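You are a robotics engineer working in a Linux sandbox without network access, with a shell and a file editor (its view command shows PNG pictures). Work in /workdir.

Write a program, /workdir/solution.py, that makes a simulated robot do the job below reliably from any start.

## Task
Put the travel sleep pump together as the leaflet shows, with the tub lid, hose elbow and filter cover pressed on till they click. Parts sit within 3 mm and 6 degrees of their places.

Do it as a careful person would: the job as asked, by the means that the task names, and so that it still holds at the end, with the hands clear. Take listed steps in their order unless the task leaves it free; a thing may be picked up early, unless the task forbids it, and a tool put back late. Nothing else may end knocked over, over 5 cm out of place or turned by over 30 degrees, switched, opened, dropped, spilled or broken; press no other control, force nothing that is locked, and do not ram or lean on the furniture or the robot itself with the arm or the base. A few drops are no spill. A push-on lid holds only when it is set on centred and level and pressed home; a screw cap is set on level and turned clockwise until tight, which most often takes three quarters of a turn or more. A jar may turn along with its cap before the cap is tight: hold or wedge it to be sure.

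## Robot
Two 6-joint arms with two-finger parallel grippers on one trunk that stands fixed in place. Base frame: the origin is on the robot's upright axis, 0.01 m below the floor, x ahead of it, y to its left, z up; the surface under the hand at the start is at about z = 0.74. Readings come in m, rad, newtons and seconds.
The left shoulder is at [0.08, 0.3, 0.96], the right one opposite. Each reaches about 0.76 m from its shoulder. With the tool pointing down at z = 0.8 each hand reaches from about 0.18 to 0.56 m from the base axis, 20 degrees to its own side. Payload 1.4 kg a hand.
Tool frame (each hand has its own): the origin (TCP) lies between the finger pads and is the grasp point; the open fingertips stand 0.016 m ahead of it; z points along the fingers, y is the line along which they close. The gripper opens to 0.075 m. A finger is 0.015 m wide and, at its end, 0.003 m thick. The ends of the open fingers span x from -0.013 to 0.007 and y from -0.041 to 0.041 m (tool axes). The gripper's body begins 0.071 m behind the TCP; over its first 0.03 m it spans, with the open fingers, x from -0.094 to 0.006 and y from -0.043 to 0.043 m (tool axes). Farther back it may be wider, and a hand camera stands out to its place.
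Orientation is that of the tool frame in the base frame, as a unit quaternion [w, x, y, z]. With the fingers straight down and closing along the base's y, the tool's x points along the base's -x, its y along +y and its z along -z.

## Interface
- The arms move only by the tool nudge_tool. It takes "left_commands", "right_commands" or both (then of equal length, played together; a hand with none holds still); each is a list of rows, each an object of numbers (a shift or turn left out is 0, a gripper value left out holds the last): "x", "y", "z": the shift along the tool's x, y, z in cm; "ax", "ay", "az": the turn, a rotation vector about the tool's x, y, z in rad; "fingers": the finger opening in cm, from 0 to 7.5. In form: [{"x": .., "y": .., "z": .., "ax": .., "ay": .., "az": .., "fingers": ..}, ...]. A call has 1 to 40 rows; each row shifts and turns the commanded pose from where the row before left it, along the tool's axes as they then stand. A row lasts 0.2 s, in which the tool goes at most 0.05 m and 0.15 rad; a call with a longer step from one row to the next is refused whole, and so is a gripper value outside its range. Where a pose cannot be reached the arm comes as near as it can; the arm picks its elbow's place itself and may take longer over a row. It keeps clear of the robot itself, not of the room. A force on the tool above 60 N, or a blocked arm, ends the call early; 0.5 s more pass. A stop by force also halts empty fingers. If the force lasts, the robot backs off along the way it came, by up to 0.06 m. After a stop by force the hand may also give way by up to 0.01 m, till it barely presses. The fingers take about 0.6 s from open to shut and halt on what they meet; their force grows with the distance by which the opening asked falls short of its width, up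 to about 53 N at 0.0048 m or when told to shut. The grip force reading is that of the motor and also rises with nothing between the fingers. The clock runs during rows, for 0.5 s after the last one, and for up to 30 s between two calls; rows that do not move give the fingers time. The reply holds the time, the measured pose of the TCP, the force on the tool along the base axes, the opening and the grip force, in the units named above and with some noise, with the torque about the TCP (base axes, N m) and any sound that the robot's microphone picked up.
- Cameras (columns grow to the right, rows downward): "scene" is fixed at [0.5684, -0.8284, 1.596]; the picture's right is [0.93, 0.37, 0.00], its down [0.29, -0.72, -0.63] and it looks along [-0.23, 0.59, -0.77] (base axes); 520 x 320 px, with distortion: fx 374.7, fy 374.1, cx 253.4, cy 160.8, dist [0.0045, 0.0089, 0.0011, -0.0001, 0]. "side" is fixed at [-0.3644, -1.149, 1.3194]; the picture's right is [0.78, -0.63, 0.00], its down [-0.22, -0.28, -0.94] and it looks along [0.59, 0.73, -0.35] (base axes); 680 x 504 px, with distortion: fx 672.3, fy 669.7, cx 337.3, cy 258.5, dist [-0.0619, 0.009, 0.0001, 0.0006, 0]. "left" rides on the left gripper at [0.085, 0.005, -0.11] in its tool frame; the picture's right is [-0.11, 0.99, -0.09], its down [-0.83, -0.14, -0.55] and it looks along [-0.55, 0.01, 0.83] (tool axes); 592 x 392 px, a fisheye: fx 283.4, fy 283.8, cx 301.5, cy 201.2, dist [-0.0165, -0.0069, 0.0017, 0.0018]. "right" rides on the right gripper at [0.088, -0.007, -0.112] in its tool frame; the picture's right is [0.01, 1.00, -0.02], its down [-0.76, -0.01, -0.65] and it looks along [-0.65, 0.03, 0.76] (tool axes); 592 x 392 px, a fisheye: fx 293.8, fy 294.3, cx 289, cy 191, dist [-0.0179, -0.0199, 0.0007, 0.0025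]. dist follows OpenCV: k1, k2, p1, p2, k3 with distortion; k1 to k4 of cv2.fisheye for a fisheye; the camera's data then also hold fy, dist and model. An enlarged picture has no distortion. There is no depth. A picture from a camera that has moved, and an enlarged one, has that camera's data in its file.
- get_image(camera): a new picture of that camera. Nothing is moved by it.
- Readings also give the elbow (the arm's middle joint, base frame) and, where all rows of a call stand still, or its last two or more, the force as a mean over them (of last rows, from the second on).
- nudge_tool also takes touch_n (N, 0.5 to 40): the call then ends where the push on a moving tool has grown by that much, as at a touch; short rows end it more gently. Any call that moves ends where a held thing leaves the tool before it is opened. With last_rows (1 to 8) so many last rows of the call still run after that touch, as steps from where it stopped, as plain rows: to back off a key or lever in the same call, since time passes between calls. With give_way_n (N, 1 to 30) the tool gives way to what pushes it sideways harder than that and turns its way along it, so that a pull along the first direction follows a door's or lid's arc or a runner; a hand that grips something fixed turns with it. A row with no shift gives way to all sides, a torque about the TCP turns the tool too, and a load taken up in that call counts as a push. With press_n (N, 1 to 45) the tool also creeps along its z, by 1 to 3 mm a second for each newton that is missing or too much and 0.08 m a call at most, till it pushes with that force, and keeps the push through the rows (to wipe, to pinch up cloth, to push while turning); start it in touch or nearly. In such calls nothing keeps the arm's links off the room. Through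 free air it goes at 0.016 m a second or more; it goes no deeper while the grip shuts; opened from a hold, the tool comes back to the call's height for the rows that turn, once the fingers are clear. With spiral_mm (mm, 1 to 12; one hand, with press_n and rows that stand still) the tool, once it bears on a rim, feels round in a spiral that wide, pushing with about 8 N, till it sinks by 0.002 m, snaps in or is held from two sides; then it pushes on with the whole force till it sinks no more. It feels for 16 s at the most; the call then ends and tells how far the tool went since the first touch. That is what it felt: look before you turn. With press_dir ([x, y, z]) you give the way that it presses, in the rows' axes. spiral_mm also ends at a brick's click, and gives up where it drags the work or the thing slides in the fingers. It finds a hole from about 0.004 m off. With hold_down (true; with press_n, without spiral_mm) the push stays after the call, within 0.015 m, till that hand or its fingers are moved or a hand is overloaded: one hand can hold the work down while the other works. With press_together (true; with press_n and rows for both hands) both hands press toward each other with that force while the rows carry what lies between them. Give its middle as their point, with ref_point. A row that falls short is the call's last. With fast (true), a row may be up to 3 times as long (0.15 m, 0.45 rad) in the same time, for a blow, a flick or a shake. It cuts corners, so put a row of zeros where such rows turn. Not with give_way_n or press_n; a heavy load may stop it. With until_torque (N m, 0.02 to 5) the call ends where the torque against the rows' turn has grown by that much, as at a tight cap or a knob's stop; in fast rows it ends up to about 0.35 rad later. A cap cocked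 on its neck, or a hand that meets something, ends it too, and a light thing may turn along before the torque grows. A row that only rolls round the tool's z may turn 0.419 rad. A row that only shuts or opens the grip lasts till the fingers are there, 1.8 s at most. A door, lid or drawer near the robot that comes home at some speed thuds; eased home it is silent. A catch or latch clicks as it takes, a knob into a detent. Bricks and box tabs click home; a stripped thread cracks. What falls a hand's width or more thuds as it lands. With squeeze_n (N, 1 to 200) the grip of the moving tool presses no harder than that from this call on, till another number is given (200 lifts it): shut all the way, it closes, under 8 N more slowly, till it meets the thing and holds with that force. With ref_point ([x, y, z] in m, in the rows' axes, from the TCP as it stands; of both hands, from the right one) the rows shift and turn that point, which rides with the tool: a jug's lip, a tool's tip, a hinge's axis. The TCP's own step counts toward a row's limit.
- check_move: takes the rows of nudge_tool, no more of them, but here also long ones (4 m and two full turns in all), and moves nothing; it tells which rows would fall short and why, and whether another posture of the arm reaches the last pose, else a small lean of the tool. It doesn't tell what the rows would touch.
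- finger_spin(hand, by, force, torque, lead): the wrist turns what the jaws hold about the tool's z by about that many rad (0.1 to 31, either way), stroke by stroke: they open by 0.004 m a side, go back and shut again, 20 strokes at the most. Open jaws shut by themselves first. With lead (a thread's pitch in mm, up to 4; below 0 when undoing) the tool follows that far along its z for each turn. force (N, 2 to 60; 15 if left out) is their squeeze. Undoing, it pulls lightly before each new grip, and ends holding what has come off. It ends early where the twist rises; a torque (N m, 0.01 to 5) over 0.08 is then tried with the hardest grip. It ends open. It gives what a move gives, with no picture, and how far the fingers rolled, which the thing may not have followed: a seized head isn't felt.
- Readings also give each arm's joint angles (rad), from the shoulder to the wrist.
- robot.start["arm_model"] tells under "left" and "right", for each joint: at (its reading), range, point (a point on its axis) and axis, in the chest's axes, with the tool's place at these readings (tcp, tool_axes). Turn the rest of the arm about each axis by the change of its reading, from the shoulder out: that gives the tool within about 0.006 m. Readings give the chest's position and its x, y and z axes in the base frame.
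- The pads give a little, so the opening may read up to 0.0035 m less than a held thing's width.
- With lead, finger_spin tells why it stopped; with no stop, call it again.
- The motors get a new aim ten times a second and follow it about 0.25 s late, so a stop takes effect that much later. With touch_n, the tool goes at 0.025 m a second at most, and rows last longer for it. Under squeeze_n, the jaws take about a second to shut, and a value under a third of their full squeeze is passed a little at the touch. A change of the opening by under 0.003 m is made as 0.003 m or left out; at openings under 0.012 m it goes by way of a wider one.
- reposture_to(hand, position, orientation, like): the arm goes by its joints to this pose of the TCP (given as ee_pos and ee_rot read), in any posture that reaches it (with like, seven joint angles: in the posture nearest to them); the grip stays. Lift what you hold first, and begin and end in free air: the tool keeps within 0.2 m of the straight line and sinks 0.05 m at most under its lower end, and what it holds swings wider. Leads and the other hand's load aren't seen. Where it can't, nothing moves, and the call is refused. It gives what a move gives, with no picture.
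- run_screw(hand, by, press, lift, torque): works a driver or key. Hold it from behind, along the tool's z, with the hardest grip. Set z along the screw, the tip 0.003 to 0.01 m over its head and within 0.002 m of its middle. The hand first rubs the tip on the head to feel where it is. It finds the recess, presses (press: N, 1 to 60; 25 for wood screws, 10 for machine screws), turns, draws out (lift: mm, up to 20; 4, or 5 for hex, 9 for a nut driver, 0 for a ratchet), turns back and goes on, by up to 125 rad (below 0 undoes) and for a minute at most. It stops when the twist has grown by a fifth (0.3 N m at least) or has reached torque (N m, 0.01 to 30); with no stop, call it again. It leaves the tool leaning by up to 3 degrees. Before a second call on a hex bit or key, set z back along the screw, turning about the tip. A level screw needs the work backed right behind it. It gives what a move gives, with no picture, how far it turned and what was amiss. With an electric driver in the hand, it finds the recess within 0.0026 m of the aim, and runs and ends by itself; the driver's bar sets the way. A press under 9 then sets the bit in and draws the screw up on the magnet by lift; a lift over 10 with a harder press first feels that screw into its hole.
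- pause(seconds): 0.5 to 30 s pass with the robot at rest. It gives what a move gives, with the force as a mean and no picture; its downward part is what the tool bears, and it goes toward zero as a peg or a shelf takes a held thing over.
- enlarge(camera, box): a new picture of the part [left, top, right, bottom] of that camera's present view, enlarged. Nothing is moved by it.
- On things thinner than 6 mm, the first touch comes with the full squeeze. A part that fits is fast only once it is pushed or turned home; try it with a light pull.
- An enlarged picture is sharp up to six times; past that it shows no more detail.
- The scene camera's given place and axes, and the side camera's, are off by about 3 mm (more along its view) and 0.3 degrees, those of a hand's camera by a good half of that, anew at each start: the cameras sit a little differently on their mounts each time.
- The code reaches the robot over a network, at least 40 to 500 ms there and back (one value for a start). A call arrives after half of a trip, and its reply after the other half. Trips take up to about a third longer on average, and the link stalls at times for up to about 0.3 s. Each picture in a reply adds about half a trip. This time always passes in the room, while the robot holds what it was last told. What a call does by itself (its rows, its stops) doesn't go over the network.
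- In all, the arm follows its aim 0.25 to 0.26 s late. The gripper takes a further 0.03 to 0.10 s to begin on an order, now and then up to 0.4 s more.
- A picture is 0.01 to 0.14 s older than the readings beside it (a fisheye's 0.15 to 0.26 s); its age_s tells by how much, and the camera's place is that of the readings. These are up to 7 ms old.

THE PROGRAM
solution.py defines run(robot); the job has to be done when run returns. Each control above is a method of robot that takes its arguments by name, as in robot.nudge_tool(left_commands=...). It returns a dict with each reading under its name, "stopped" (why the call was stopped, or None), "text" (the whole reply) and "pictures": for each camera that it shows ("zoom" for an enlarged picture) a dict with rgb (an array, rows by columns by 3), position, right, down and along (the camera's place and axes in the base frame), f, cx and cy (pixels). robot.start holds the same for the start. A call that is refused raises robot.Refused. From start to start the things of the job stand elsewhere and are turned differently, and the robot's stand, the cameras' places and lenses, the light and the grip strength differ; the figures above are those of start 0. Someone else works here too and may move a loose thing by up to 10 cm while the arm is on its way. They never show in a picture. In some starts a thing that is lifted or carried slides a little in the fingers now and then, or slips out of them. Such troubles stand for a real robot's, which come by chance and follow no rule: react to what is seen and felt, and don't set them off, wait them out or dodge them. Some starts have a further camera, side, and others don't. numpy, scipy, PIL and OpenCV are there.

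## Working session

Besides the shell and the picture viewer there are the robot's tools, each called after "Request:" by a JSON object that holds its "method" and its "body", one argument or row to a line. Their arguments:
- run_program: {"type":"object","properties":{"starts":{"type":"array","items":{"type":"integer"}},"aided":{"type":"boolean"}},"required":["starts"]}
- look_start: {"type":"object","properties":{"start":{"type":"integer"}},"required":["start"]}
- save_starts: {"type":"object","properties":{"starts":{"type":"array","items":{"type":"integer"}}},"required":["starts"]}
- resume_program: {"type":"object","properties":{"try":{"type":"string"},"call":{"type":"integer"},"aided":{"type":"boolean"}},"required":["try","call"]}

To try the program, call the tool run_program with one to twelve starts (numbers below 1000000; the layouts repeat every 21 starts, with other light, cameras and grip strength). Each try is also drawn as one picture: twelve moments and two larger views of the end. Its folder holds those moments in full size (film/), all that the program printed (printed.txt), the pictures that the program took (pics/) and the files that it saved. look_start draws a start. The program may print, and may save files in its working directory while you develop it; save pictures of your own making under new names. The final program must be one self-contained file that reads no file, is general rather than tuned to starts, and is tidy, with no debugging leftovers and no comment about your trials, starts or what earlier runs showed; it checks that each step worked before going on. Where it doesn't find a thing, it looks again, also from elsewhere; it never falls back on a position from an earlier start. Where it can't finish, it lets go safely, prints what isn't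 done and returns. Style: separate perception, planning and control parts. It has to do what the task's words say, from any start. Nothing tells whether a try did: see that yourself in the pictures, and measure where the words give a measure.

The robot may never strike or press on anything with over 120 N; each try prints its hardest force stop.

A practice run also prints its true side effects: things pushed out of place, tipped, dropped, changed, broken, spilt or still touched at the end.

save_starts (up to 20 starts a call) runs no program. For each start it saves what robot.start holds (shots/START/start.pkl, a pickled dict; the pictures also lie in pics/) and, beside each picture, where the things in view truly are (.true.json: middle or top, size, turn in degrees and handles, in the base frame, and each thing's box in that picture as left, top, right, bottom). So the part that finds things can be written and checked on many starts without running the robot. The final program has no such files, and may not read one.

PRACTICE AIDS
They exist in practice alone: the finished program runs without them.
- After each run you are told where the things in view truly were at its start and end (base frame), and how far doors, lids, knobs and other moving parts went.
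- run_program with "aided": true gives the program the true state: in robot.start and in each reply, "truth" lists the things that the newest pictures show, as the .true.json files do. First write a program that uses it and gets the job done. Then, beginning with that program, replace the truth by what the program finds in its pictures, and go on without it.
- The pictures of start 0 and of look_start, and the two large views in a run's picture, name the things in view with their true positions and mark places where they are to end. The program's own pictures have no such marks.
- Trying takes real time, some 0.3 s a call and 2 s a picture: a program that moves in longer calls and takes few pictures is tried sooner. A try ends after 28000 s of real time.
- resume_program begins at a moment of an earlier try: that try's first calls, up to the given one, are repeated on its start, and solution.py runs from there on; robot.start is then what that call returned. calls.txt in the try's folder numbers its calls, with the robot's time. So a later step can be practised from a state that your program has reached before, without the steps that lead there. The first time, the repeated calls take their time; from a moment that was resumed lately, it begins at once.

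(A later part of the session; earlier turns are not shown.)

```bash
cd /workdir && cat src/l_driver.py src/k_paths.py
```

```text
from k_paths import *  # build: drop

# ======================================================================================
# Control: moving the arms, handling one part, and the job as a whole.
# ======================================================================================

STIFFNESS = np.array([230, 260, 330, 14, 14, 14])               # of the joints, in N m / rad
UNREAD_STIFFNESS = np.array([750, 750, 2000, 200, 200, 200])    # of that part of their give which the readings miss
MOST_TRIM = np.array([0.012, 0.015, 0.025, 0.04, 0.04, 0.04])


class Mishap(Exception):
    """A step did not work; the job looks again and tries anew."""


class Impasse(Exception):
    """The job cannot go on."""


class Lost(Mishap):
    """A thing has to be looked for anew."""

    def __init__(self, name, reason="the %s is not where it was"):
        super().__init__(reason % name)
        self.name = name


class Driver:
    """Turns postures and true tool poses into rows, and keeps the world's readings up to date."""

    def __init__(self, robot, world, random):
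        self.robot, self.world, self.random = robot, world, random
        self.aims = {arm: arm.read_tool(robot.start) for arm in world.arms.values()}
        self.trims = {arm: np.zeros(6) for arm in world.arms.values()}
        self.reply = robot.start
        self.clicks = 0

    def _note(self, reply):
        self.reply = reply
        self.clicks += any(sound in reply["text"] for sound in ("click", "snap"))
        for arm in self.world.arms.values():
            self.world.move_arm(arm, arm.kinematics.solve(arm.read_tool(reply)))
            arm.opening = reply[arm.name + "_opening"]

    def _send(self, arm, rows, **options):
        self._note(self.robot.nudge_tool(**{arm.name + "_commands": rows}, **options))
        reason = self.reply["stopped"] or ("out of reach" in self.reply["text"] and "a move fell short")
        if reason:
            for each in self.world.arms.values():
                self.rest(each)
            raise Mishap(reason)

    def rest(self, arm):
        """Aims the arm at where it is. Rows count from the aim, which a stop or a grip may shift unseen."""
        self.aims[arm], self.trims[arm] = arm.read_tool(self.reply), np.zeros(6)
        position, orientation, like = (list(self.reply[arm.name + key]) for key in ("_ee_pos", "_ee_rot", "_joint angles"))
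        with contextlib.suppress(self.robot.Refused):
            self._note(self.robot.reposture_to(hand=arm.name, position=position, orientation=orientation, like=like))

    def force(self, arm):
        return np.array(self.reply[arm.name + "_wrist_force"])

    def _check_free(self, arm):
        if self.force(arm)[2] > 10:
            raise Mishap("the %s hand met something" % arm.name)

    def follow(self, arm, postures, pace=1.0):
        """Goes from the present aim through the postures, easing off at both ends."""
        kinematics = arm.kinematics
        dense = fill_in([kinematics.solve(self.aims[arm]), *postures], 0.01)
        tools = kinematics.forward(dense)
        steps = inverse(tools[:-1]) @ tools[1:]
        efforts = np.maximum(np.linalg.norm(steps[:, :3, 3], axis=1) / 0.03,
                             np.linalg.norm(turn_vector(steps[:, :3, :3]), axis=1) / 0.13) / pace
        progress = np.append(0, np.cumsum(efforts + 1e-9))
        count = math.ceil(progress[-1]) + (3 if progress[-1] > 1.5 else 0)
        speeds = np.minimum(np.minimum(np.arange(count), np.arange(count)[::-1]) + 1, 4)
        marks = np.cumsum(speeds) / speeds.sum() * progress[-1]
        rows = []
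        for tool in kinematics.forward(np.column_stack([np.interp(marks, progress, joint) for joint in dense.T])):
            step = inverse(self.aims[arm]) @ tool
            numbers = [*step[:3, 3] * 100, *turn_vector(step[:3, :3])]
            rows.append(dict(zip(("x", "y", "z", "ax", "ay", "az"), map(float, numbers))))
            self.aims[arm] = tool
        rows.append({})
        for first in range(0, len(rows), 40):
            self._send(arm, rows[first:first + 40])

    def set_fingers(self, arm, opening, squeeze=None):
        """A stop may halt the fingers half way, so they are told again."""
        options = {"squeeze_n": squeeze} if squeeze else {}
        for _ in range(3):
            with contextlib.suppress(Mishap):
                return self._send(arm, [{"fingers": float(min(opening, WIDEST) * 100)}, {}, {}], **options)

    @staticmethod
    def posture_for(arm, tool):
        posture, margin = arm.solve(tool)
        if margin < -0.06 or np.any(posture != np.clip(posture, *arm.kinematics.limits.T)):
            raise Mishap("a pose is out of the %s arm's reach" % arm.name)
        return posture

    def travel(self, arm, posture):
        waypoints = plan_path(self.world, arm, posture, self.random)
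        if waypoints is None:
            raise Mishap("no way is free for the %s arm" % arm.name)
        self.follow(arm, waypoints[1:], 0.8 if self.world.held_by(arm) else 1.0)
        self.trims[arm] = np.zeros(6)
        self._check_free(arm)

    def park(self, arm):
        if np.abs(arm.posture - arm.home).max() > 0.1:
            with contextlib.suppress(Mishap):
                self.travel(arm, arm.home)

    def park_both(self):
        """One arm may be in the other's way at first."""
        for hand in HANDS * 2:
            self.park(self.world.arms[hand])

    def move(self, arm, tool, pace=0.25, level_only=False):
        """A short straight move of the tool. What the readings then miss trims the aim of the next one."""
        start = arm.pose()
        shares = np.linspace(0, 1, 2 + int(np.divide(gap(start, tool), (15 * MM, 4 * DEG)).max()))[1:]
        self.follow(arm, [self.posture_for(arm, blend(start, tool, share)) + self.trims[arm] for share in shares], pace)
        if level_only:
            tool = shifted(tool, (arm.pose()[2, 3] - tool[2, 3]) * UP)
        self.trims[arm] = np.clip(0.9 * self.trims[arm] + 0.55 * (arm.solve(tool)[0] - arm.posture), -MOST_TRIM, MOST_TRIM)

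    def settle(self, arm, tool, tolerance=0.8 * MM):
        """Moves through free air till the readings show the tool at the pose, asking less of it with each try."""
        for attempt in range(9):
            self.move(arm, tool)
            miss = np.linalg.norm((arm.pose() - tool)[:3, 3] * (1, 1, 0.6))
            if max(miss, gap(arm.pose(), tool)[1] * 55 * MM) < tolerance + (attempt / 7) ** 2 * MM:
                return
            self._check_free(arm)

    def rise(self, arm, height):
        """Goes straight up, or as nearly so as the arm's reach allows."""
        self.follow(arm, [raised(arm, arm.posture, share * height) for share in (0.25, 0.5, 1)], 0.35)
        self.trims[arm] = np.zeros(6)

    def lower(self, arm, tool, rim=np.inf):
        """Comes down toward a pose till the tool is there or bears on something; tells how far above it that is.

        Where it bears on something higher than `rim`, it feels round in a spiral for the way in."""
        height = aim = arm.pose()[2, 3] - tool[2, 3]
        free_trim, aside = self.trims[arm], np.zeros(3)
        spiral = [turns(2, 1.1 * step)[:, 0] * (0.7 + 0.12 * step) * MM for step in range(12)]
        while height > 0.3 * MM:
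            if height - aim < 1.5 * MM:
                free_trim = self.trims[arm]
            if height - aim < (2.5 if self.force(arm)[2] > 6 else 4.5) * MM:
                aim = max(aim - 2.5 * MM, height - 5.5 * MM, min(-0.7 * MM, aim - MM))
            elif height > rim and spiral:
                aside = spiral.pop(0)
            else:
                self.trims[arm] = free_trim     # a leaning hand slides outward as it bears down
                self.move(arm, shifted(tool, (height - MM) * UP + aside), 0.08, level_only=True)
                break
            self.move(arm, shifted(tool, aim * UP + aside), 0.08, level_only=True)
            height = arm.pose()[2, 3] - tool[2, 3]
        return height

    def press(self, arm, spot, force, depth):
        """Pushes a spot that the tool bears on straight down, till it clicks, has sunk that far or stands the force.

        The joints are soft, so each is aimed as far ahead as its share of the force will bend it back.
        Tells how far the spot sank."""
        tool, clicks = arm.pose(), self.clicks
        point = apply(inverse(tool), spot)
        sunk, extra = 0.0, np.zeros(3)
        for level in [*np.linspace(8, force, math.ceil(force / 5)), force, force]:
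            posture = self.posture_for(arm, shifted(tool, -sunk * UP))
            levers = arm.kinematics.levers(posture, point)
            aim = posture + self.trims[arm] - levers @ (level * UP + extra) / STIFFNESS
            try:
                self.follow(arm, [np.clip(aim, *arm.kinematics.limits.T)], 0.15)
            except Mishap:      # the arm can push no harder in this posture
                break
            extra = np.clip(extra + 0.45 * (level * UP - self.force(arm)), -0.5 * level, 0.5 * level)
            offset = apply(arm.tools(arm.posture + levers @ self.force(arm) / UNREAD_STIFFNESS), point) - spot
            sunk = np.clip(-offset[2], 0, depth)
            if self.clicks > clicks or sunk == depth or np.linalg.norm(offset[:2]) > 6 * MM:
                break
        self.follow(arm, [self.posture_for(arm, shifted(tool, -sunk * UP)) + self.trims[arm]], 0.25)
        return sunk
from j_planner import *  # build: drop


def raised(arm, posture, rise):
    """A posture with the tool that much higher, and drawn in if it has to be."""
    tool = arm.tools(posture)
    inward = unit((arm.kinematics.foot - tool[:3, 3]) * (1, 1, 0))
    for height, draw in itertools.product((rise, rise / 2), (0, 0.015, 0.03, 0.06, -0.03, -0.06)):
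        lifted, margin = arm.solve(shifted(tool, height * UP + draw * inward))
        if margin > 0.02:
            return lifted
    return posture


def fill_in(postures, step):
    """Postures along straight lines in joint space, with no joint turning more than a step between them."""
    return np.vstack([np.linspace(first, second, 2 + int(np.abs((second - first) * (1, 1, 1, 0.6, 0.6, 0.4)).max() / step))
                      for first, second in zip(postures, postures[1:])])


def path_clearance(world, arm, obstacles, waypoints):
    """The least clearance along a path; more room is asked for the farther it is from its ends."""
    postures = fill_in(waypoints, 0.03)
    tools = arm.tools(postures)
    from_ends = np.minimum(*(np.abs(postures - end).max(axis=1) for end in postures[[0, -1]]))
    extra = np.clip(0.06 * (from_ends - 0.05), 0, 15 * MM)
    clearance = obstacles.clearance(arm, postures, arm.opening, extra=extra)
    held = world.held_by(arm)
    if held:
        points = apply(tools @ world.things[held].anchor, SHAPES[held].points * world.scale)
        clearance = np.minimum(clearance, obstacles.distances(points).min(axis=1) / (3 * MM + extra))
    return clearance[from_ends > 0.02].min(initial=ROOMY)


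def plan_path(world, arm, goal, random):
    """Waypoints from the arm's posture to the goal, or None if no way is free."""
    obstacles = Obstacles(world, arm)
    start = arm.posture
    heights = [arm.tools(end)[2, 3] - world.table_height() for end in (start, goal)]

    def candidates():
        if np.abs(goal - start).max() < 0.4 or min(heights) > 0.15:
            yield [start, goal]
        for detours, level in itertools.product((0, 12), (0.13, 0.18, 0.24)):
            first, last = (raised(arm, end, max(level - height, 15 * MM)) for end, height in zip((start, goal), heights))
            if not detours:
                yield [start, first, last, goal]
            for _ in range(detours):
                middle = (first + last) / 2 + random.normal((0, -0.3, 0.1, 0, 0, 0), 0.25)
                if arm.kinematics.margin(middle) > 0.02:
                    yield [start, first, middle, last, goal]

    best = 0.5, None
    for waypoints in candidates():
        best = max(best, (path_clearance(world, arm, obstacles, waypoints), waypoints), key=lambda entry: entry[0])
        if best[0] >= 1:
            break
    return best[1]


def plan_viewpoint(world, arm, points, distance, random, busy=(), unlike=()):
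    """A posture from which the arm's camera sees the points, from about that distance.

    It stays clear of the other arm in each of the `busy` postures, and in the last of them it looks past
    that arm. `unlike` holds lines of sight from which the new one should differ. Failing that, it only keeps away."""
    count, centre = 6000, points.mean(axis=0)
    rotations = (turns(2, random.uniform(0, 2 * math.pi, count)) @ turns(1, random.uniform(0, 1.2, count))
                 @ turns(2, random.uniform(0, 2 * math.pi, count)) @ FINGERS_DOWN)
    ranges = distance * np.exp(random.uniform(-0.3, 0.8, count))
    sights = unit(random.uniform((-0.6, -0.6, 1), (0.6, -0.25, 1), (count, 3)))
    tools = poses(centre - (rotations @ apply(arm.mount, sights * ranges[:, None])[..., None])[..., 0], rotations)
    postures, margins = arm.solve(tools)
    eyes = (tools @ arm.mount)[:, :3, 3]
    costs = np.abs(np.log(ranges / distance)) + 0.12 * np.abs(postures - arm.posture).sum(axis=1)
    local = apply(inverse(tools @ arm.mount), points[::4])
    across, down = np.moveaxis(local[..., :2] / local[..., 2:], -1, 0)
    costs += 3 * np.mean((np.abs(across) > 1.2) | (down < -0.7) | (down > 0.05), axis=1)
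    costs += 4 * np.maximum(0.7 - unit(eyes - centre)[:, 2], 0)
    for sight in unlike:
        costs += 1.5 * (unit(centre - eyes) @ unit(sight)) ** 4
    safe = (margins > 0.08) & (tools[:, 2, 3] > world.table_height() + 0.13) & (tools[:, 0, 3] < 0.55)
    order = np.flatnonzero(safe)[np.argsort(costs[safe])]
    other = world.other(arm)
    obstacles = Obstacles(world, arm)
    for posture in busy:
        obstacles.add_arm(other, posture, 45 * MM)
    screens = np.vstack([other.blocks(busy[-1] if len(busy) else None), world.body(PUMP).blocks()])
    for batch in np.array_split(order, len(order) // 60 + 1):
        batch = batch[obstacles.clearance(arm, postures[batch], WIDEST, extra=15 * MM) >= 1]
        if len(batch):
            return postures[min(batch, key=lambda index: costs[index] + 2 * hidden(eyes[index], points, screens).mean())]
    return plan_retreat(world, arm, obstacles, random)


def plan_retreat(world, arm, obstacles, random):
    """The raised posture that keeps farthest from obstacles to come, and clear of those that are there."""
    postures = random.uniform((-1.0, -1.0, 0.8, 0.3, 0, -1.0), (1.0, 0.1, 2.2, 1.4, 0, 1.0), (400, 6))
    now, later = (each.clearance(arm, postures, WIDEST, extra=15 * MM) for each in (Obstacles(world, arm), obstacles))
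    merits = np.minimum(later, 1.5) - 0.05 * np.abs(postures - arm.posture).sum(axis=1)
    return postures[np.argmax(np.where((now >= 1) & (arm.kinematics.margin(postures) > 0.05), merits, -np.inf))]


def plan_twist(world, arm, wanted, tool, heights):
    """As much of a twist, either way, as the arm has reach and room for; `tool` gives its pose at a height and twist."""
    obstacles = Obstacles(world, arm)
    for twist in np.array([1, -1, 0.7, -0.7]) * wanted:
        postures, margins = arm.solve(np.array([tool(height, twist * share) for height in heights for share in (0.5, 1)]))
        if margins.min() > 0.08 and obstacles.clearance(arm, postures, arm.opening).min() >= 1.5:
            return twist
    return 0.0


def tool_on_spot(rotations, spot):
    """Tool poses whose lowest fingertip corner lies on the spot."""
    corners = rotations @ TIP_CORNERS.T
    second = np.clip(0.5 + (corners[..., 2:, 0] - corners[..., 2:, 1]) / (2 * MM), 0, 1)
    return poses(spot - corners[..., 0] * (1 - second) - corners[..., 1] * second, rotations)


def plan_push(world, name, spot, opening, random):
    """The arm and the turn of its tool for pushing down on a spot of a thing, or None."""
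    count, options = 3000, []
    rotations = turns(2, random.uniform(0, 2 * math.pi, count)) @ turns(1, random.uniform(-1.1, 0.5, count)) @ FINGERS_DOWN
    tools = tool_on_spot(rotations, spot)
    tips = [spot + side * opening / 2 * rotations[..., 1] - 2.5 * MM * UP for side in (1, -1)]
    off_part = np.maximum(*(block_distances(world.body(name).blocks(), tip) for tip in tips)) / MM
    for arm in world.arms.values():
        postures = arm.solve(tools)[0]
        wrist_levers = np.linalg.norm(arm.kinematics.levers(postures, TIP_CORNERS[1])[:, 3:, 2], axis=1)
        costs = reach_costs(world, arm, tools, 25 * MM) + wrist_levers / 0.1 + 2 * off_part
        best = np.argsort(costs)[:150]
        others, everything = (Obstacles(world, arm, without, with_other_arm=False) for without in ([name], []))
        just_above = arm.solve(shifted(tools[best], 4 * MM * UP))[0]
        clearance = np.minimum(others.clearance(arm, postures[best], opening),
                               2 * everything.clearance(arm, just_above, opening) - 1.5)
        costs = costs[best] + np.where(clearance >= 1, 1 / np.maximum(clearance, 1), np.inf)
        options.append((costs.min(), arm, rotations[best[costs.argmin()]]))
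    cost, arm, rotation = min(options, key=lambda option: option[0])
    return (arm, rotation) if np.isfinite(cost) else None
```

```bash
cd /workdir && cat src/j_planner.py
```

```text
from i_search import *  # build: drop

# ======================================================================================
# Planning: grasps, viewpoints and paths that are in reach and touch nothing.
# ======================================================================================

HOVER = 45 * MM             # how far above a grasp the hand stops to look
ROOMY = 4.0                 # a clearance of this many allowances is as good as any


def wide_opening(width, cramp):
    return np.clip(width + (20 - 12 * cramp) * MM, 12.5 * MM, WIDEST)


def loose_opening(width):
    return np.maximum(width + 6 * MM, 12.5 * MM)


class Obstacles:
    """All that one arm has to keep clear of."""

    def __init__(self, world, arm, without=(), with_other_arm=True):
        self.table, self.shoulder = world.table_height(), np.abs(arm.kinematics.foot)
        self.groups = []
        for name in world.things:
            if name not in without and name != world.held_by(arm):
                self.add(world.body(name))
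        for other in world.arms.values():
            if with_other_arm and other is not arm:
                self.add_arm(other, other.posture, 15 * MM)
        sides = [thing.pose()[1, 3] + side * (0.45 if name == PUMP else 0.16)
                 for name, thing in world.things.items() if not thing.parent for side in (1, -1)]
        world.free_sides = self.sides = min(*sides, *world.free_sides), max(*sides, *world.free_sides)

    def add(self, body):
        self._add_group(body.blocks(), apply(body.pose, body.shape.points * body.scale), 30 * MM)

    def add_arm(self, arm, posture, berth):
        self._add_group(arm.blocks(posture) + (0, 0, 0, berth), arm.skin(posture[None], WIDEST)[0], berth + 45 * MM)

    def _add_group(self, blocks, points, reach):
        self.groups.append((blocks.astype(np.float32), points.min(axis=0) - reach, points.max(axis=0) + reach))

    def distances(self, points):
        """How far points are from the nearest obstacle, at the least."""
        x, y, z = flat = np.ascontiguousarray(points.reshape(-1, 3).T, np.float32)
        beam, post = np.maximum(x - 0.16, z - 0.90), np.maximum(x - 0.06, np.abs(y) - 0.06)
        shoulders = np.maximum(np.hypot(x - self.shoulder[0], np.abs(y) - self.shoulder[1]), z - self.shoulder[2]) - 0.055
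        nearest = np.minimum.reduce([z - self.table, y - self.sides[0], self.sides[1] - y, beam, post, shoulders])
        for blocks, low, high in self.groups:
            near = np.flatnonzero((z < high[2]) & (y > low[1]) & (y < high[1]) & (x > low[0]) & (x < high[0]))
            nearest[near] = np.minimum(nearest[near], block_distances(blocks, flat[:, near].T))
        return nearest.reshape(points.shape[:-1])

    def clearance(self, arm, postures, openings, floor=0.0, extra=0.0):
        """For each posture, the least ratio of a skin point's distance to its allowance (below 1: too near)."""
        if not len(postures):
            return np.zeros(0)
        points, allowance = arm.skin(postures, openings), arm.bulk.allowance
        floors = np.where(allowance > 3 * MM, 0, floor)
        distances = np.minimum(self.distances(points), points[..., 2] - floors)
        distances[:, 0] = np.minimum(distances[:, 0], arm.room_to_itself(postures))
        return np.minimum((distances / (allowance + np.reshape(extra, (-1, 1)))).min(axis=1), ROOMY)


class Grasps:
    """Many ways to hold a part: poses of the tool in the part's frame, with a cost for a weak hold.

    If the part is held, the last of them is the present hold."""

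    def __init__(self, world, part, random, count=50000):
        found = []
        for grip in part.grips:
            tools = self._sample(grip.half * world.scale, random, count // len(part.grips))
            place = pose(grip.at * world.scale, grip.axes)
            costs = grip.penalty + np.concatenate([self._weakness(batch, grip.half * world.scale, place)
                                                   for batch in np.array_split(tools, 1 + len(tools) // 200)])
            holds = np.isfinite(costs)
            found.append((place @ tools[holds], costs[holds], np.full(holds.sum(), grip.width * world.scale)))
        if world.holder(part.name):
            found.append(([inverse(world.things[part.name].anchor)], [0], [world.holder(part.name).opening + MM]))
        self.tools, self.costs, self.widths = (np.concatenate(column) for column in zip(*found))

    @staticmethod
    def _sample(half, random, count):
        """Tool poses that lay a point of the pads' middle line, or one of their corners, on a point of the patch."""
        rotations = turns(1, random.uniform(0, 2 * math.pi, count)) @ turns(2, math.pi * random.integers(2, size=count))
        contacts = np.insert(random.uniform(-1, 1, (count, 2)) * half, 1, 0, axis=1)
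        pads = np.array([0.5, 0, 16]) * MM + random.uniform(2.5 * MM, 12 * MM, (count, 1)) * (-0.2, 0, -1)
        pads[0::6], pads[1::6] = TIP_CORNERS * (0.75, 1, 0.9)
        return poses(contacts - (rotations @ pads[..., None])[..., 0], rotations)

    @staticmethod
    def _weakness(tools, halves, place):
        """A hold is weak where the pads cover little of the patch, or do so far from the part's axis."""
        grid = np.meshgrid(*(np.linspace(-half, half, 1 + int(half / (0.8 * MM))) for half in halves))
        patch = np.insert(np.reshape(grid, (2, -1)).T, 1, 0, axis=1)
        across, _, along = np.moveaxis(apply(inverse(tools).astype(np.float32), patch.astype(np.float32)), -1, 0) / MM
        insets = np.minimum.reduce([16 - along, along + 12, 6.5 - across, across + 13 - np.maximum(along / 2, 0)])
        deepest = insets.max(axis=1)
        covered = insets > np.minimum(2, deepest[:, None] / 2)
        shares = covered / np.maximum(covered.sum(axis=1, keepdims=True), 1)
        centres = shares @ patch
        extent = np.sqrt(np.maximum(shares @ (patch ** 2).sum(axis=1) - (centres ** 2).sum(axis=1), 0))
        lever = np.linalg.norm(apply(place, centres)[:, :2], axis=1)
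        weakness = 5 * MM / (extent + 0.5 * MM) + lever / (50 * MM) + 2 * np.maximum(4 - deepest, 0)
        return np.where(deepest > 1, weakness, np.inf).astype(np.float32)


def reach_costs(world, arm, tools, lift):
    """The cost of working at tool poses that must also be in reach when lifted."""
    lowest = (tools[:, 2, :3] @ arm.bulk.outermost.T).min(axis=1) + tools[:, 2, 3]
    margin = np.where((tools[:, 2, 2] < 0.1) & (lowest > world.table_height() - 5 * MM), np.inf, 0)
    for height in (0, lift):
        left = margin > 0.05
        margin[left] = np.minimum(margin[left], arm.solve(shifted(tools[left], height * UP))[1])
    tilt = np.arccos(np.clip(-tools[:, 2, 2], -1, 1))
    crossing = np.maximum(-tools[:, 1, 3] * np.sign(arm.kinematics.foot[1]) - 0.1, 0)
    return np.where(margin > 0.05, 0.08 / np.maximum(margin, 0.05) + 0.5 * tilt ** 2 + crossing / 0.1, np.inf)


class Station:
    """A pose at which a part is taken or left, with what each grasp costs there for each arm.

    The costs first tell only of reach; `check` adds what a grasp would come near. Where it is cramped
    (from 0 to 1), the hand lets go short of a seat, and elsewhere it comes with a narrower opening."""

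    def __init__(self, world, part, grasps, frame, seat=False, penalty=0.0):
        self.world, self.part, self.grasps, self.seat, self.penalty = world, part, grasps, seat, penalty
        self.body = Body(part.shape, world.scale, frame)
        tools, lift = frame @ grasps.tools, part.hover * world.scale if seat else HOVER
        self.costs = np.float32([reach_costs(world, arm, tools, lift) for arm in world.arms.values()])
        self.checked = np.zeros(self.costs.shape, bool)
        self.cramps = np.zeros(self.costs.shape, np.float16)

    def check(self, hands, grasps):
        cramps = np.array([0, 0.5, 1])
        for hand, arm in enumerate(self.world.arms.values()):
            chosen = grasps[(hands == hand) & ~self.checked[hands, grasps]]
            clearance = np.zeros((len(cramps), len(chosen)))
            for row, cramp in enumerate(cramps):
                tight = clearance.max(axis=0) < (ROOMY if self.seat else 1)
                if tight.any():
                    clearance[row, tight] = self._clearance(arm, chosen[tight], cramp)
            costs = np.where(clearance >= 1, 1.2 / np.maximum(clearance, 1), np.inf)
            costs += cramps[:, None] * (0.4 if self.seat else 1.5)
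            self.costs[hand, chosen] += costs.min(axis=0)
            self.cramps[hand, chosen] = cramps[costs.argmin(axis=0)]
            self.checked[hand, chosen] = True

    def _clearance(self, arm, chosen, cramp):
        body = self.body.at(shifted(self.body.pose, self.seat * cramp * self.part.short * UP))
        tools, widths = body.pose @ self.grasps.tools[chosen], self.grasps.widths[chosen]
        others, everything = (Obstacles(self.world, arm, [self.part.name], with_other_arm=False) for _ in range(2))
        everything.add(body)
        lowest = apply(self.body.pose, self.body.shape.points * self.body.scale)[:, 2].min()
        floor = 0 if self.seat else lowest - 1.5 * MM
        others.table = everything.table = min(others.table, lowest - 1.5 * MM)
        opened = loose_opening(widths) if self.seat else wide_opening(widths, cramp)
        clearance = np.full(len(tools), ROOMY)
        for obstacles, openings, lift in ((everything, loose_opening(widths) + MM, 0), (others, widths, 0),
                                          (others, opened, 0), (everything, opened, 0),
                                          (everything, opened, 12 * MM), (everything, opened, 30 * MM)):
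            left = np.flatnonzero(clearance >= 1)
            if not len(left):
                break
            found = obstacles.clearance(arm, arm.solve(shifted(tools[left], lift * UP))[0], openings[left], floor)
            clearance[left] = np.minimum(clearance[left], found if obstacles is others else ROOMY * (found >= 1))
        return clearance


class Leg:
    """One carry of a part, from station to station, by the best grasp. It costs infinitely much if there is none."""

    def __init__(self, start, end):
        self.start, self.end = start, end
        grasps = start.grasps
        while True:
            costs = self.bounds(start, end)
            hopeful = np.append(np.flatnonzero(np.isfinite(costs)), 0)
            hands, chosen = np.unravel_index(hopeful[np.argsort(costs.flat[hopeful])[:60]], costs.shape)
            self.cost = costs[hands[0], chosen[0]]
            if np.isinf(self.cost) or (start.checked & end.checked)[hands[0], chosen[0]]:
                break
            for station in (end, start):
                open_ones = np.isfinite(start.costs[hands, chosen] + end.costs[hands, chosen])
                station.check(hands[open_ones], chosen[open_ones])
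        self.arm = start.world.arms[HANDS[hands[0]]]
        self.grasp, self.width = grasps.tools[chosen[0]], grasps.widths[chosen[0]]
        self.opening = float(wide_opening(self.width, float(start.cramps[hands[0], chosen[0]])))
        self.short = end.seat * float(end.cramps[hands[0], chosen[0]]) * end.part.short

    @staticmethod
    def bounds(start, end):
        return start.costs + end.costs + start.grasps.costs + end.penalty


class Router:
    """Finds how to bring a part to its seat: in one carry, or by setting it down to take it anew."""

    SET_DOWN = 1.0      # what setting a part down costs beyond the two carries

    def __init__(self, world, part, random):
        self.world, self.part = world, part
        self.grasps = Grasps(world, part, random)
        self.seats = [Station(world, part, self.grasps, seat, seat=True) for seat in world.seats(part)]
        self.start = Station(world, part, self.grasps, world.body(part.name).pose)
        if world.holder(part.name):
            self.start.costs[:], self.start.checked[:] = np.inf, True
            self.start.costs[HANDS.index(world.holder(part.name).name), -1] = 0

    def stops(self):
        return [Station(self.world, self.part, self.grasps, frame, penalty=self.SET_DOWN + 0.15 / steadiness)
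                for frame, steadiness in table_poses(self.world, self.part)]

    def set_down(self):
        """The best carry to the bare table, or None."""
        legs = (Leg(self.start, stop) for stop in self.stops)
        return min((leg for leg in legs if np.isfinite(leg.cost)), key=lambda leg: leg.cost, default=None)

    def legs(self):
        start = self.start
        routes = [self._direct(start)]
        if self._cost(routes[0]) > 8:
            routes.append(self._by_stop(start, self._direct, self._direct_bound))
        if np.isinf(min(map(self._cost, routes))):
            routes.append(self._by_stop(start, lambda stop: self._by_stop(stop, self._direct, self._direct_bound),
                                        lambda stop: 1 - stop.body.pose[2, 2], wanted=1))
        best = min(routes, key=self._cost)
        return best if np.isfinite(self._cost(best)) else []

    @staticmethod
    def _cost(route):
        return sum(leg.cost for leg in route) if route else np.inf

    def _direct(self, start):
        return [min((Leg(start, seat) for seat in self.seats), key=lambda leg: leg.cost)]

    def _direct_bound(self, start):
        return min(Leg.bounds(start, seat).min() for seat in self.seats)

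    def _by_stop(self, start, onward, onward_bound, wanted=6):
        untried, routes = list(self.stops), []
        while untried and len(routes) < wanted:
            bounds = [Leg.bounds(start, stop).min() + onward_bound(stop) for stop in untried]
            if np.isinf(min(bounds)):
                break
            first = Leg(start, untried.pop(np.argmin(bounds)))
            route = [first, *onward(first.end)] if np.isfinite(first.cost) else []
            if len(route) > 1 and np.isfinite(self._cost(route)):
                routes.append(route)
        return min(routes, key=self._cost, default=[])


def table_poses(world, part):
    """Poses in which a part can be set down on the bare table, and how steady each is."""
    pump = world.body(PUMP).pivot()
    spots = np.mgrid[max(0.26, pump[0] - 0.24):0.46:0.01, pump[1] - 0.42:pump[1] + 0.42:0.01].reshape(2, -1).T
    blocks = np.vstack([world.body(name).blocks() for name in world.things if name != part.name])
    points = np.insert(spots, 2, world.table_height() + 5 * MM, axis=1)
    room = block_distances(blocks, points) - part.shape.radius
    spots, room = spots[room > 15 * MM], room[room > 15 * MM]
    if not len(spots):
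        return []
    chosen = {np.argmin(np.linalg.norm(spots - wish, axis=1) - 1.5 * np.minimum(room, 60 * MM))
              for wish in ((0.3, 0), (0.36, 0.2), (0.36, -0.2))}
    found = []
    for index, (rotation, height, steadiness) in itertools.product(chosen, part.rests):
        if steadiness > 0.12 and rotation[2, 2] > -0.9 or rotation[2, 2] > 0.9:
            for heading in np.arange(0, 360, 30) * DEG:
                turned = turns(2, heading) @ rotation
                foot = spots[index] - (turned @ part.shape.middle)[:2]
                found.append((pose((*foot, world.table_height() + height * world.scale), turned), steadiness))
    return found
```

```bash
cd /workdir && cat src/m_handling.py src/n_survey.py
```

```text
from l_driver import *  # build: drop

NUDGED = spread([5 * MM, 5 * MM, 1.5 * MM], [1.5 * DEG, 1.5 * DEG, 5 * DEG])     # what may befall a loose thing
PUMP_NUDGED = spread([2 * MM, 2 * MM, 0], [0, 0, 1 * DEG])
SLIPPED = spread([2.5 * MM, 0.5 * MM, 2.5 * MM], [1 * DEG, 4 * DEG, 1 * DEG])  # and a held one, in tool axes
LET_GO = spread([1.5 * MM, 1.5 * MM, 3 * MM], 2 * DEG)
PUSHED = spread([0.7 * MM, 0.7 * MM, 1.5 * MM], [1.5 * DEG, 1.5 * DEG, 1 * DEG])
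OVERREACH = 6 * MM      # fingertips that get this far below the top of a seated part have not met it
DIP = 10 * MM           # how far a part goes in before its twist is undone
THIN = 7.5 * MM
SHUT = 1.2 * MM         # fingers that close farther hold nothing
GRIPPING_PUSH = 34      # the most newtons with which a part is pushed while it is still held


class Misfit:
    """How a part sits: whether it is within its guides, and how far it stands proud of its seat at the most."""

    def __init__(self, world, part):
        body = world.body(part.name)
        self.seat = seat = world.nearest_seat(part, body.pose)
        offset = body.pivot() - body.at(seat).pivot()
        angles = turn_vector(body.pose[:3, :3] @ seat[:3, :3].T)
        self.proud = (body.points() - body.at(seat).points())[:, 2].max()
        self.aside = np.linalg.norm(offset[:2])
        self.guided = (self.aside < 3.5 * MM and offset[2] < part.guided * world.scale
                       and np.linalg.norm(angles[:2]) < 10 * DEG and abs(angles[2]) < 5 * DEG)


class Handler:
    """Takes, carries, seats and presses single parts."""

    def __init__(self, world, eyes, driver, random):
        self.world, self.eyes, self.driver, self.random = world, eyes, driver, random
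        self.taken_from = None

    def cameras(self, arm):
        return arm.name, self.world.other(arm).name, "scene"

    def confirm(self, name, doubt, cameras):
        """Makes sure that a thing still is where it was, give or take the doubt."""
        for share in (0.2, 1):
            self.world.loosen(name, share * doubt)
            if self.eyes.look_at(name, cameras) is not False:
                return
        raise Lost(name)

    def inspect(self, part):
        """Measures how a part sits on the pump; tells whether a hand's camera saw it there."""
        for arm in self.world.arms.values():
            if arm.opening < WIDEST - 5 * MM and Obstacles(self.world, arm).clearance(arm, arm.posture[None], WIDEST) > 2:
                self.driver.set_fingers(arm, WIDEST)
        self.confirm(PUMP, PUMP_NUDGED, (*HANDS, "scene"))
        seen = self.eyes.look_at(part.name, HANDS)
        if seen:
            self.eyes.look_at(part.name, ["scene"])
        return bool(seen)

    def stand_by(self, arm, tools, body):
        """Gets the other arm out of the way of these tool poses, to where it can watch the body."""
        postures = [self.driver.posture_for(arm, tool) for tool in tools]
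        above = [raised(arm, posture, 0.1) for posture in postures]
        busy = [*fill_in([arm.posture, *above], 0.4), *postures]
        sight = body.pivot() - (tools[-1] @ arm.mount)[:3, 3]
        viewpoint = plan_viewpoint(self.world, self.world.other(arm), apply(body.pose, body.shape.points * body.scale),
                                   0.3, self.random, busy, [sight])
        self.driver.travel(self.world.other(arm), viewpoint)

    def pick(self, part, leg):
        arm, world, driver = leg.arm, self.world, self.driver

        def grasp(height):
            return shifted(world.body(part.name).pose @ leg.grasp, height * UP)

        self.stand_by(arm, [grasp(0), leg.end.body.pose @ leg.grasp], leg.end.body)
        driver.set_fingers(arm, WIDEST)
        driver.travel(arm, driver.posture_for(arm, grasp(HOVER)))
        for height in (HOVER / 2, 0):
            self.confirm(part.name, NUDGED if height else NUDGED / 9, (arm.name, "scene"))
            distance, angle = gap(world.body(part.name).pose, leg.start.body.pose)
            if distance > 8 * MM or angle > 7 * DEG:
                raise Mishap("the %s lies otherwise than was planned for" % part.name)
            if height:
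                driver.set_fingers(arm, leg.opening)
            driver.settle(arm, grasp(height + 4 * MM), 1.5 * MM)
        if np.ptp(part.shape.ends @ world.body(part.name).pose[2, :3].round()) < THIN:
            driver.lower(arm, grasp(-4 * MM))       # a thin part is taken with the fingertips on what it lies on
        else:
            driver.settle(arm, grasp(0))
        if gap(arm.pose(), grasp(0))[0] > 3 * MM:
            raise Mishap("the fingers did not get to the %s" % part.name)
        driver.set_fingers(arm, 0, part.squeeze)
        if not max(leg.width - 4 * MM, SHUT) < arm.opening < leg.width + 3 * MM:
            driver.set_fingers(arm, loose_opening(max(arm.opening, leg.width)))
            raise Mishap("the fingers did not close squarely on the %s" % part.name)
        self.taken_from = world.body(part.name).pose
        in_hand = inverse(arm.pose()) @ self.taken_from @ leg.grasp
        in_hand = pose(in_hand[:3, 3] * (1, 0, 1), turn(turn_vector(in_hand[:3, :3]) * (0, 1, 0))) @ inverse(leg.grasp)
        lift = HOVER + part.lead * bool(world.things[part.name].parent)
        world.put(part.name, arm.pose() @ in_hand, SLIPPED / 9, arm)
        driver.rise(arm, lift)
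        self.confirm(part.name, SLIPPED, (arm.name, "scene"))

    def place(self, part, leg):
        arm, world, driver = leg.arm, self.world, self.driver
        if not leg.end.seat:
            return self._set_down(part, arm, leg.end.body.pose, leg.width)
        self._lead_in(part, leg)
        body = world.body(part.name)
        depth = (body.pose - world.nearest_seat(part, body.pose))[2, 3] - leg.short
        depth += 5 * MM if part.clicks and not leg.short else 0
        if part.tight and depth > MM:
            driver.press(arm, body.pivot(), GRIPPING_PUSH, depth)
        self.let_go(part, arm, leg.width, world.things[PUMP], 0 if part.tight else leg.short)

    def _tool_over(self, part, frame, height, twist=0.0):
        """Where the tool has to be for the held part to hang that high over a pose."""
        return pose(frame[:3, 3] + height * UP, turns(2, twist) @ frame[:3, :3]) @ inverse(self.world.things[part.name].anchor)

    def _set_down(self, part, arm, frame, width):
        tool = functools.partial(self._tool_over, part, frame)
        self.driver.travel(arm, self.driver.posture_for(arm, tool(23 * MM)))
        self.confirm(part.name, SLIPPED, self.cameras(arm))
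        self.driver.settle(arm, tool(6 * MM))
        self.driver.lower(arm, tool(-6 * MM))
        self.let_go(part, arm, width)

    def _lead_in(self, part, leg):
        """Brings the held part over its seat by sight, and down into its guides by feel."""
        arm, world, driver = leg.arm, self.world, self.driver
        hover, lead, rim = part.hover * world.scale, part.lead * world.scale, part.guided * world.scale - leg.short

        def tool(height, twist=0.0):
            return self._tool_over(part, world.nearest_seat(part, leg.end.body.pose), height, twist)

        def look(share):
            self.confirm(PUMP, PUMP_NUDGED * share, self.cameras(arm))
            self.confirm(part.name, SLIPPED * share, self.cameras(arm))

        twist = part.twist and plan_twist(world, arm, part.twist, tool, (hover, lead - DIP))
        driver.travel(arm, driver.posture_for(arm, tool(hover, twist)))
        look(1)
        driver.move(arm, tool(hover, twist))
        for attempt in range(4):
            driver.settle(arm, tool(lead + 5 * MM, twist), 1.2 * MM)
            look(0.5 if attempt else 0.1)
            driver.settle(arm, tool(lead + 2.5 * MM, twist), 1.2 * MM if twist else 0.6 * MM)
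            if twist and driver.lower(arm, tool(lead - DIP, twist)) < DIP / 2:
                driver.move(arm, tool(lead - DIP), 0.15)
                look(0.3)
            if gap(arm.pose(), tool(0))[1] < 10 * DEG and driver.lower(arm, tool(leg.short), rim) < rim:
                if lead - leg.short < 2 * MM:       # too little of it is in its guides for them to centre it
                    driver.settle(arm, tool(leg.short))
                return
            driver.move(arm, shifted(arm.pose(), (tool(lead + 5 * MM) - arm.pose())[2, 3] * UP))
        raise Mishap("the %s does not go into its guides" % part.name)

    def let_go(self, part, arm, width, parent=None, fall=0.0):
        frame = shifted(self.world.body(part.name).pose, -fall * UP)
        self.driver.rest(arm)
        self.world.put(part.name, frame, LET_GO, parent)
        self.driver.set_fingers(arm, loose_opening(width))
        self.driver.rise(arm, HOVER)

    def has_dropped(self, part):
        """Feels whether a part that was held has left the fingers."""
        world, arm = self.world, self.world.holder(part.name)
        if arm:
            self.driver.set_fingers(arm, 0)
        if not arm or arm.opening > SHUT:
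            return False
        frame, seat = world.body(part.name).pose, Misfit(world, part).seat
        if np.linalg.norm((frame - seat)[:2, 3]) < 8 * MM:
            world.put(part.name, seat, LET_GO, world.things[PUMP])
        else:
            world.put(part.name, frame, NUDGED)
        return True

    def back_off(self):
        """Lifts each hand that is down among the things."""
        for arm in self.world.arms.values():
            room = self.world.table_height() + 0.17 - arm.pose()[2, 3]
            if room > 0:
                with contextlib.suppress(Mishap):
                    self.driver.rise(arm, max(room, 20 * MM))

    def put_back(self, part):
        """Sets the held part down on the bare table by feel, however it may sit in the fingers."""
        world, arm = self.world, self.world.holder(part.name)
        leg = Router(world, part, self.random).set_down()
        tool = functools.partial(self._tool_over, part, leg.end.body.pose if leg else self.taken_from)
        self.driver.travel(arm, self.driver.posture_for(arm, tool(HOVER)))
        self.driver.settle(arm, tool(25 * MM), 1.5 * MM)
        self.driver.lower(arm, tool(-8 * MM))
        self.let_go(part, arm, arm.opening)

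    def push(self, part, spot, opening, force):
        """Pushes down on a spot of a seated part till it clicks or stands the force, and feels how high it sits then."""
        world, driver = self.world, self.driver

        def place():
            return apply(world.body(part.name).pose, spot * world.scale)

        plan = plan_push(world, part.name, place(), opening, self.random)
        if plan is None:
            raise Mishap("no hand can push on the %s" % part.name)
        arm, rotation = plan
        self.stand_by(arm, [tool_on_spot(rotation, place())], world.body(part.name))
        driver.set_fingers(arm, 50 * MM)
        driver.travel(arm, driver.posture_for(arm, tool_on_spot(rotation, place() + 25 * MM * UP)))
        self.confirm(PUMP, PUMP_NUDGED, (arm.name,))
        driver.set_fingers(arm, opening, 20)
        driver.settle(arm, tool_on_spot(rotation, place() + 3 * MM * UP), MM)
        depth = (place() - apply(Misfit(world, part).seat, spot * world.scale))[2] + OVERREACH
        rest = driver.lower(arm, tool_on_spot(rotation, place() - depth * UP))
        if rest < 0.5 * MM:
            raise Lost(part.name)
        rest -= driver.press(arm, place() + (rest - depth) * UP, force, rest)
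        world.put(part.name, shifted(Misfit(world, part).seat, max(rest - OVERREACH, 0) * UP), PUSHED, world.things[PUMP])
        driver.move(arm, shifted(arm.pose(), 5 * MM * UP), 0.15)
        driver.rise(arm, 30 * MM)
from m_handling import *  # build: drop

# Things that are easy to tell come first, since they may hide the others or look like them.
SEARCH_ORDER = [LEAFLET, "water tub", "tub seal", "tub lid", "filter cover", "coarse filter", "hose elbow",
                *BOARDS, "baffle", "pleated filter"]


class Survey:
    """Looks round till each thing has been seen in one place from two sides."""

    def __init__(self, world, eyes, driver, random):
        self.world, self.eyes, self.driver, self.random = world, eyes, driver, random
        self.finder = Finder(world, eyes)
        self.table = []

    def begin(self):
        for hand in HANDS:
            self.eyes.find_own_fingers(hand)
        self._find_pump()
        middle = self.world.body(PUMP).pivot()[1]
        self.table = [square((0.51, middle + side * 0.24), 0.24) for side in (1, -1)]
        seen = [self._sees_pump_again(hand) for hand in HANDS]
        for arm, count in zip(self.world.arms.values(), seen):
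            self._calibrate(arm, count)
        if not self.eyes.look_at(PUMP, ["scene"]):
            self._sees_pump_again("scene")
        self.finder.find([LEAFLET], [View(self.eyes, camera, square((0.75, middle), (0.2, 0.3)), quarters=False)
                                     for camera in self.eyes.lenses])
        self.seek(SEARCH_ORDER, self.table)

    def _find_pump(self):
        area = square((0.48, 0), (0.22, 0.4))
        for swivel in (0, 0.3, 0.5):
            if swivel:
                for arm in self.world.arms.values():
                    self.driver.follow(arm, [arm.home + (-swivel * np.sign(arm.kinematics.foot[1]), -swivel, 0, 0, 0, 0)])
            for camera in ("scene", *HANDS, "side"):
                if camera in self.eyes.lenses and self._sees_pump(camera, area, Finder.TABLE_HEIGHT):
                    return
                self.world.forget(PUMP)
        raise Impasse("the pump is nowhere to be seen")

    def _sees_pump(self, camera, area, height):
        return self.finder.find_pump(self.eyes.close_up(camera, level_points(area, height + 0.04), 0.1), area)

    def _sees_pump_again(self, camera):
        pump = self.world.body(PUMP)
        return any(self._sees_pump(camera, square(pump.pivot(), reach), pump.pose[2, 3]) for reach in (0.07, 0.17))

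    def _calibrate(self, arm, seen):
        """Learns an arm's errors from how its camera sees the pump from several sides."""
        sights = []
        while seen < 4 and len(sights) < 7:
            self.view(arm, self.world.body(PUMP).points(), 0.3 if seen else 0.4, sights)
            seen += bool(seen and self.eyes.look_at(PUMP, [arm.name]) or self._sees_pump_again(arm.name))
        if not seen:
            raise Impasse("the %s hand's camera does not see the pump" % arm.name)
        self.driver.park(arm)

    def view(self, arm, points, distance, sights):
        """Brings a hand's camera to where it sees the points otherwise than along these lines of sight."""
        with contextlib.suppress(Mishap):
            self.driver.travel(arm, plan_viewpoint(self.world, arm, points, distance, self.random, unlike=sights))
        sights.append(points.mean(axis=0) - self.world.cameras[arm.name].pose()[:3, 3])

    def _onlooker(self, spot):
        """The empty hand that is best placed to look at a spot, with its fingers out of its camera's way."""
        arm = min(self.world.arms.values(),
                  key=lambda arm: abs(arm.kinematics.foot[1] - spot[1]) + bool(self.world.held_by(arm)))
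        if arm.opening < WIDEST - 5 * MM:
            self.driver.set_fingers(arm, WIDEST)
        return arm

    def _photograph(self, area, sights):
        """Views of an area from two places that are not among the sights yet, and at first from the scene camera."""
        views = [] if sights else [View(self.eyes, "scene", area)]
        middle, width = area.mean(axis=0), np.ptp(area, axis=0).max()
        arm = self._onlooker(middle)
        for _ in range(2):
            self.view(arm, level_points(square(middle, 0.38 * width), self.world.table_height()), 0.2 + width / 2, sights)
            views.append(View(self.eyes, arm.name, area))
        self.driver.park(arm)
        return views

    def seek(self, names, areas, rounds=3, levels=(ON_BOARD,)):
        """Finds those of the things that have no place; tells whether all the parts among them have one now."""
        latest, sights = [], [[] for _ in areas]
        for attempt in range(rounds):
            earlier, latest = latest, [view for area, taken in zip(areas, sights) for view in self._photograph(area, taken)]
            views = latest + earlier
            for name in names:
                missing = [each for each in (BOARDS if name in BOARDS else [name]) if each not in self.world.things]
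                if missing and not self.finder.find(missing, views) and name not in STANDING_FLAT:
                    any(self.finder.find(missing, views, True, level) for level in levels)
            if all(name in self.world.things or name in STANDING_FLAT and attempt for name in names):
                return True
        return False

    def sees_from_elsewhere(self, name):
        """Looks from other sides for a thing near its place; tells whether two of these looks showed it."""
        world = self.world
        arm, seen = self._onlooker(world.body(name).pivot()), 0
        sights = [world.body(name).pivot() - world.cameras[arm.name].pose()[:3, 3]]
        world.loosen(name, spread(3 * MM, 5 * DEG))
        while seen < 2 and len(sights) < 3 + seen:
            self.view(arm, world.body(name).points(), 0.24, sights)
            self.eyes.look_at(PUMP, [arm.name])
            seen += bool(self.eyes.look_at(name, [arm.name]))
        return seen == 2

    def find_again(self, part):
        """Looks round a part's last place. Of two poses that look the same, it has the one that it could fall into."""
        world, before = self.world, self.world.body(part.name)
        world.forget(part.name)
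        self.driver.park_both()
        if self.seek([part.name], [square(before.pivot(), 0.16)], 2, (ON_BOARD, ON_PUMP)):
            thing = world.things[part.name]
            thing.anchor = max(thing.anchor, thing.anchor @ part.quarter_turn,
                               key=lambda frame: abs(frame[:3, 0] @ before.pose[:3, 0]) - abs(frame[2, 0]))

    def find_pump_again(self):
        arm, sights = self._onlooker(self.world.body(PUMP).pivot()), []
        seen = self._sees_pump_again("scene")
        while seen < 2 and len(sights) < 4:
            self.view(arm, self.world.body(PUMP).points(), 0.4, sights)
            seen += self._sees_pump_again(arm.name)
        if not seen:
            raise Lost(PUMP)
```

```bash
cd /workdir && cat dev/st.py dev/run_job.py dev/stub.py dev/ed.py dev/ctx.sh; ls runs/042_start78 runs/042_start78/dump | head -60; head -40 runs/042_start78/printed.txt
```

```text
import sys,pickle,glob,re; sys.path[:0]=['/workdir/src','/workdir/dev']
from o_job import *
np.set_printoptions(precision=1,suppress=True,linewidth=200)
def calls(folder): return sorted(int(re.findall(r'state(\d+)',f)[0]) for f in glob.glob(f'/workdir/runs/{folder}/dump/state*.pkl'))
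def state(folder,call):
    w=pickle.load(open(f'/workdir/runs/{folder}/dump/state{call}.pkl','rb'))['world']
    for a in w.arms.values(): a.bulk=Bulk(a.mount)
    return w
PART={p.name.replace(' filter','').split()[-1][:4]:p for p in PARTS}
from tracing import *
import o_job,traceback,resource
from o_job import *
EV=[]
def say(*a): s=' '.join(map(str,a)); log('##',s); EV.append(s)
def short(n): return n.replace(' filter','').split()[-1][:4]
def tilt(T): return math.degrees(math.acos(min(1,-T[2,2])))*(1 if T[2,0]<0 else -1)
def wrapm(cls,name,pre=None,post=None):
    f=getattr(cls,name)
    def g(self,*a,**k):
        if pre: pre(self,*a,**k)
        r=f(self,*a,**k)
        if post: post(self,r,*a,**k)
        return r
    setattr(cls,name,g)
J=[None]; CALLS=[0]
def pre_step(self,part):
    J[0]=self; d=self.driver
    dump(f'state{CALLS[0]}',dict(world=self.world,aims={a.name:t for a,t in d.aims.items()},clicks=d.clicks,undone=len(self.undone),table=self.survey.table,casts=self.eyes.casts,lenses=self.eyes.lenses if not os.path.exists('dump/world.pkl') else None))
    if not os.path.exists('dump/world.pkl'): dump('world',self.world); dump('lenses',self.eyes.lenses)
    log(f'== step {part.name} call {CALLS[0]} cpu {time.process_time():.0f}')
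wrapm(Job,'_step',pre_step,lambda s,r,p: r and log('## HOME',p.name))
wrapm(Job,'_recover',lambda s,p,t: say('!',f'[{CALLS[0]}]',str(t)[:110]))
def post_legs(self,L):
    s=short(self.part.name)+' '+'+'.join(f'{l.arm.name[0].upper()}{l.width*1e3:.0f}({tilt(l.start.body.pose@l.grasp):.0f},{tilt(l.end.body.pose@l.grasp):.0f}){l.cost:.1f}' for l in L)
    log('## route',s,*([ 'short %.1f'%(L[0].short*1e3),'tcp',L[0].grasp[:3,3]*1e3] if L else []))
    if len(L)!=1: EV.append(f'{short(self.part.name)}x{len(L)}')
wrapm(Router,'legs',None,post_legs)
wrapm(Misfit,'__init__',None,lambda s,r,w,p: LAST.get('mf')!=(t:=rel(s.seat,w.body(p.name).pose)) and (LAST.update(mf=t),log('## misfit',t,'p%.1f'%(s.proud*1e3))))
wrapm(Handler,'push',None,lambda s,r,p,*a: say('push',short(p.name),'%.1f'%(Misfit(s.world,p).proud*1e3)))
class Counting:
    def __init__(s,r): s._r=r; s.start=r.start; s.Refused=r.Refused
    def __getattr__(s,n):
        f=getattr(s._r,n)
        def g(**k): CALLS[0]+=1; return f(**k)
        return g
def run(robot):
    try: o_job.run(Counting(robot))
    except Exception: print(traceback.format_exc()[-900:])
    print('; '.join(EV)); print('cpu %.0f mem %d calls %d'%(time.process_time(),resource.getrusage(0).ru_maxrss//1024,CALLS[0]))
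def restore(robot,folder,call):
    S=pickle.load(open(f'/workdir/runs/{folder}/dump/state{call}.pkl','rb')); CALLS[0]=call
    robot=Counting(robot); robot.start=robot.pause(seconds=.5)
    j=Job.__new__(Job); j.robot=robot; j.random=np.random.default_rng(1); w=j.world=S['world']
    for a in w.arms.values(): a.bulk=Bulk(a.mount)
    e=j.eyes=Eyes.__new__(Eyes); e.robot=robot; e.world=w; e.casts=S['casts']; e.lenses=pickle.load(open(f'/workdir/runs/{folder}/dump/lenses.pkl','rb'))
    d=j.driver=Driver(robot,w,j.random); d.aims={w.arms[k]:v for k,v in S['aims'].items()}; d.clicks=S['clicks']
    j.survey,j.handler=Survey(w,e,d,j.random),Handler(w,e,d,j.random); j.survey.table=S['table']; j.undone=PARTS[-S['undone']:]; j.pushes=0; j.felt=False
    return j
def resume(robot,folder,call,parts=9,do=None):
    j=restore(robot,folder,call)
    try:
        if do: do(j)
        else:
            for _ in range(min(parts,len(j.undone))): j._fit(j.undone[0]); j.undone.pop(0)
    except Exception: print(traceback.format_exc()[-500:])
    print('; '.join(EV))
import sys; sys.path[:0]=['/workdir/src','/workdir/dev']
from run_job import run
def sub(f,a,b,n=1):
    f=f if '/' in f else __import__('glob').glob(f'/workdir/src/{f}_*.py')[0]
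    s=open(f).read(); assert a in s,(f,a); assert n==0 or s.count(a)==1,('many',f,a); open(f,'w').write(s.replace(a,b))
#!/bin/bash
# ctx.sh folder pattern before after
grep -m${5:-1} -B$3 -A$4 -F "$2" /workdir/runs/$1/trace.txt | cut -c1-${W:-112}
runs/042_start78:
calls.txt
dump
film
film.png
joints.txt
ov
pics
printed.txt
solution.py
trace.txt

runs/042_start78/dump:
lenses.pkl
state101.pkl
state105.pkl
state108.pkl
state111.pkl
state114.pkl
state118.pkl
state122.pkl
state59.pkl
state62.pkl
state65.pkl
state68.pkl
state72.pkl
state75.pkl
state78.pkl
state82.pkl
state85.pkl
state88.pkl
state92.pkl
state95.pkl
state98.pkl
world.pkl
Stopped, since no way is free for the right arm. Not done: water tub, baffle, tub seal, tub lid, hose elbow, pleated filter, coarse filter, filter cover.
! [61] no way is free for the right arm; ! [64] no way is free for the right arm; ! [67] no way is free for the right arm; ! [70] no way is free for the right arm; ! [74] no way is free for the right arm; ! [77] no way is free for the right arm; ! [80] no way is free for the right arm; ! [84] no way is free for the right arm; ! [87] no way is free for the right arm; ! [90] no way is free for the right arm; ! [94] no way is free for the right arm; ! [97] no way is free for the right arm; ! [100] no way is free for the right arm; ! [103] no way is free for the right arm; ! [107] no way is free for the right arm; ! [110] no way is free for the right arm; ! [113] no way is free for the right arm; ! [116] no way is free for the right arm; ! [120] no way is free for the right arm
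cpu 92 mem 370 calls 125
```

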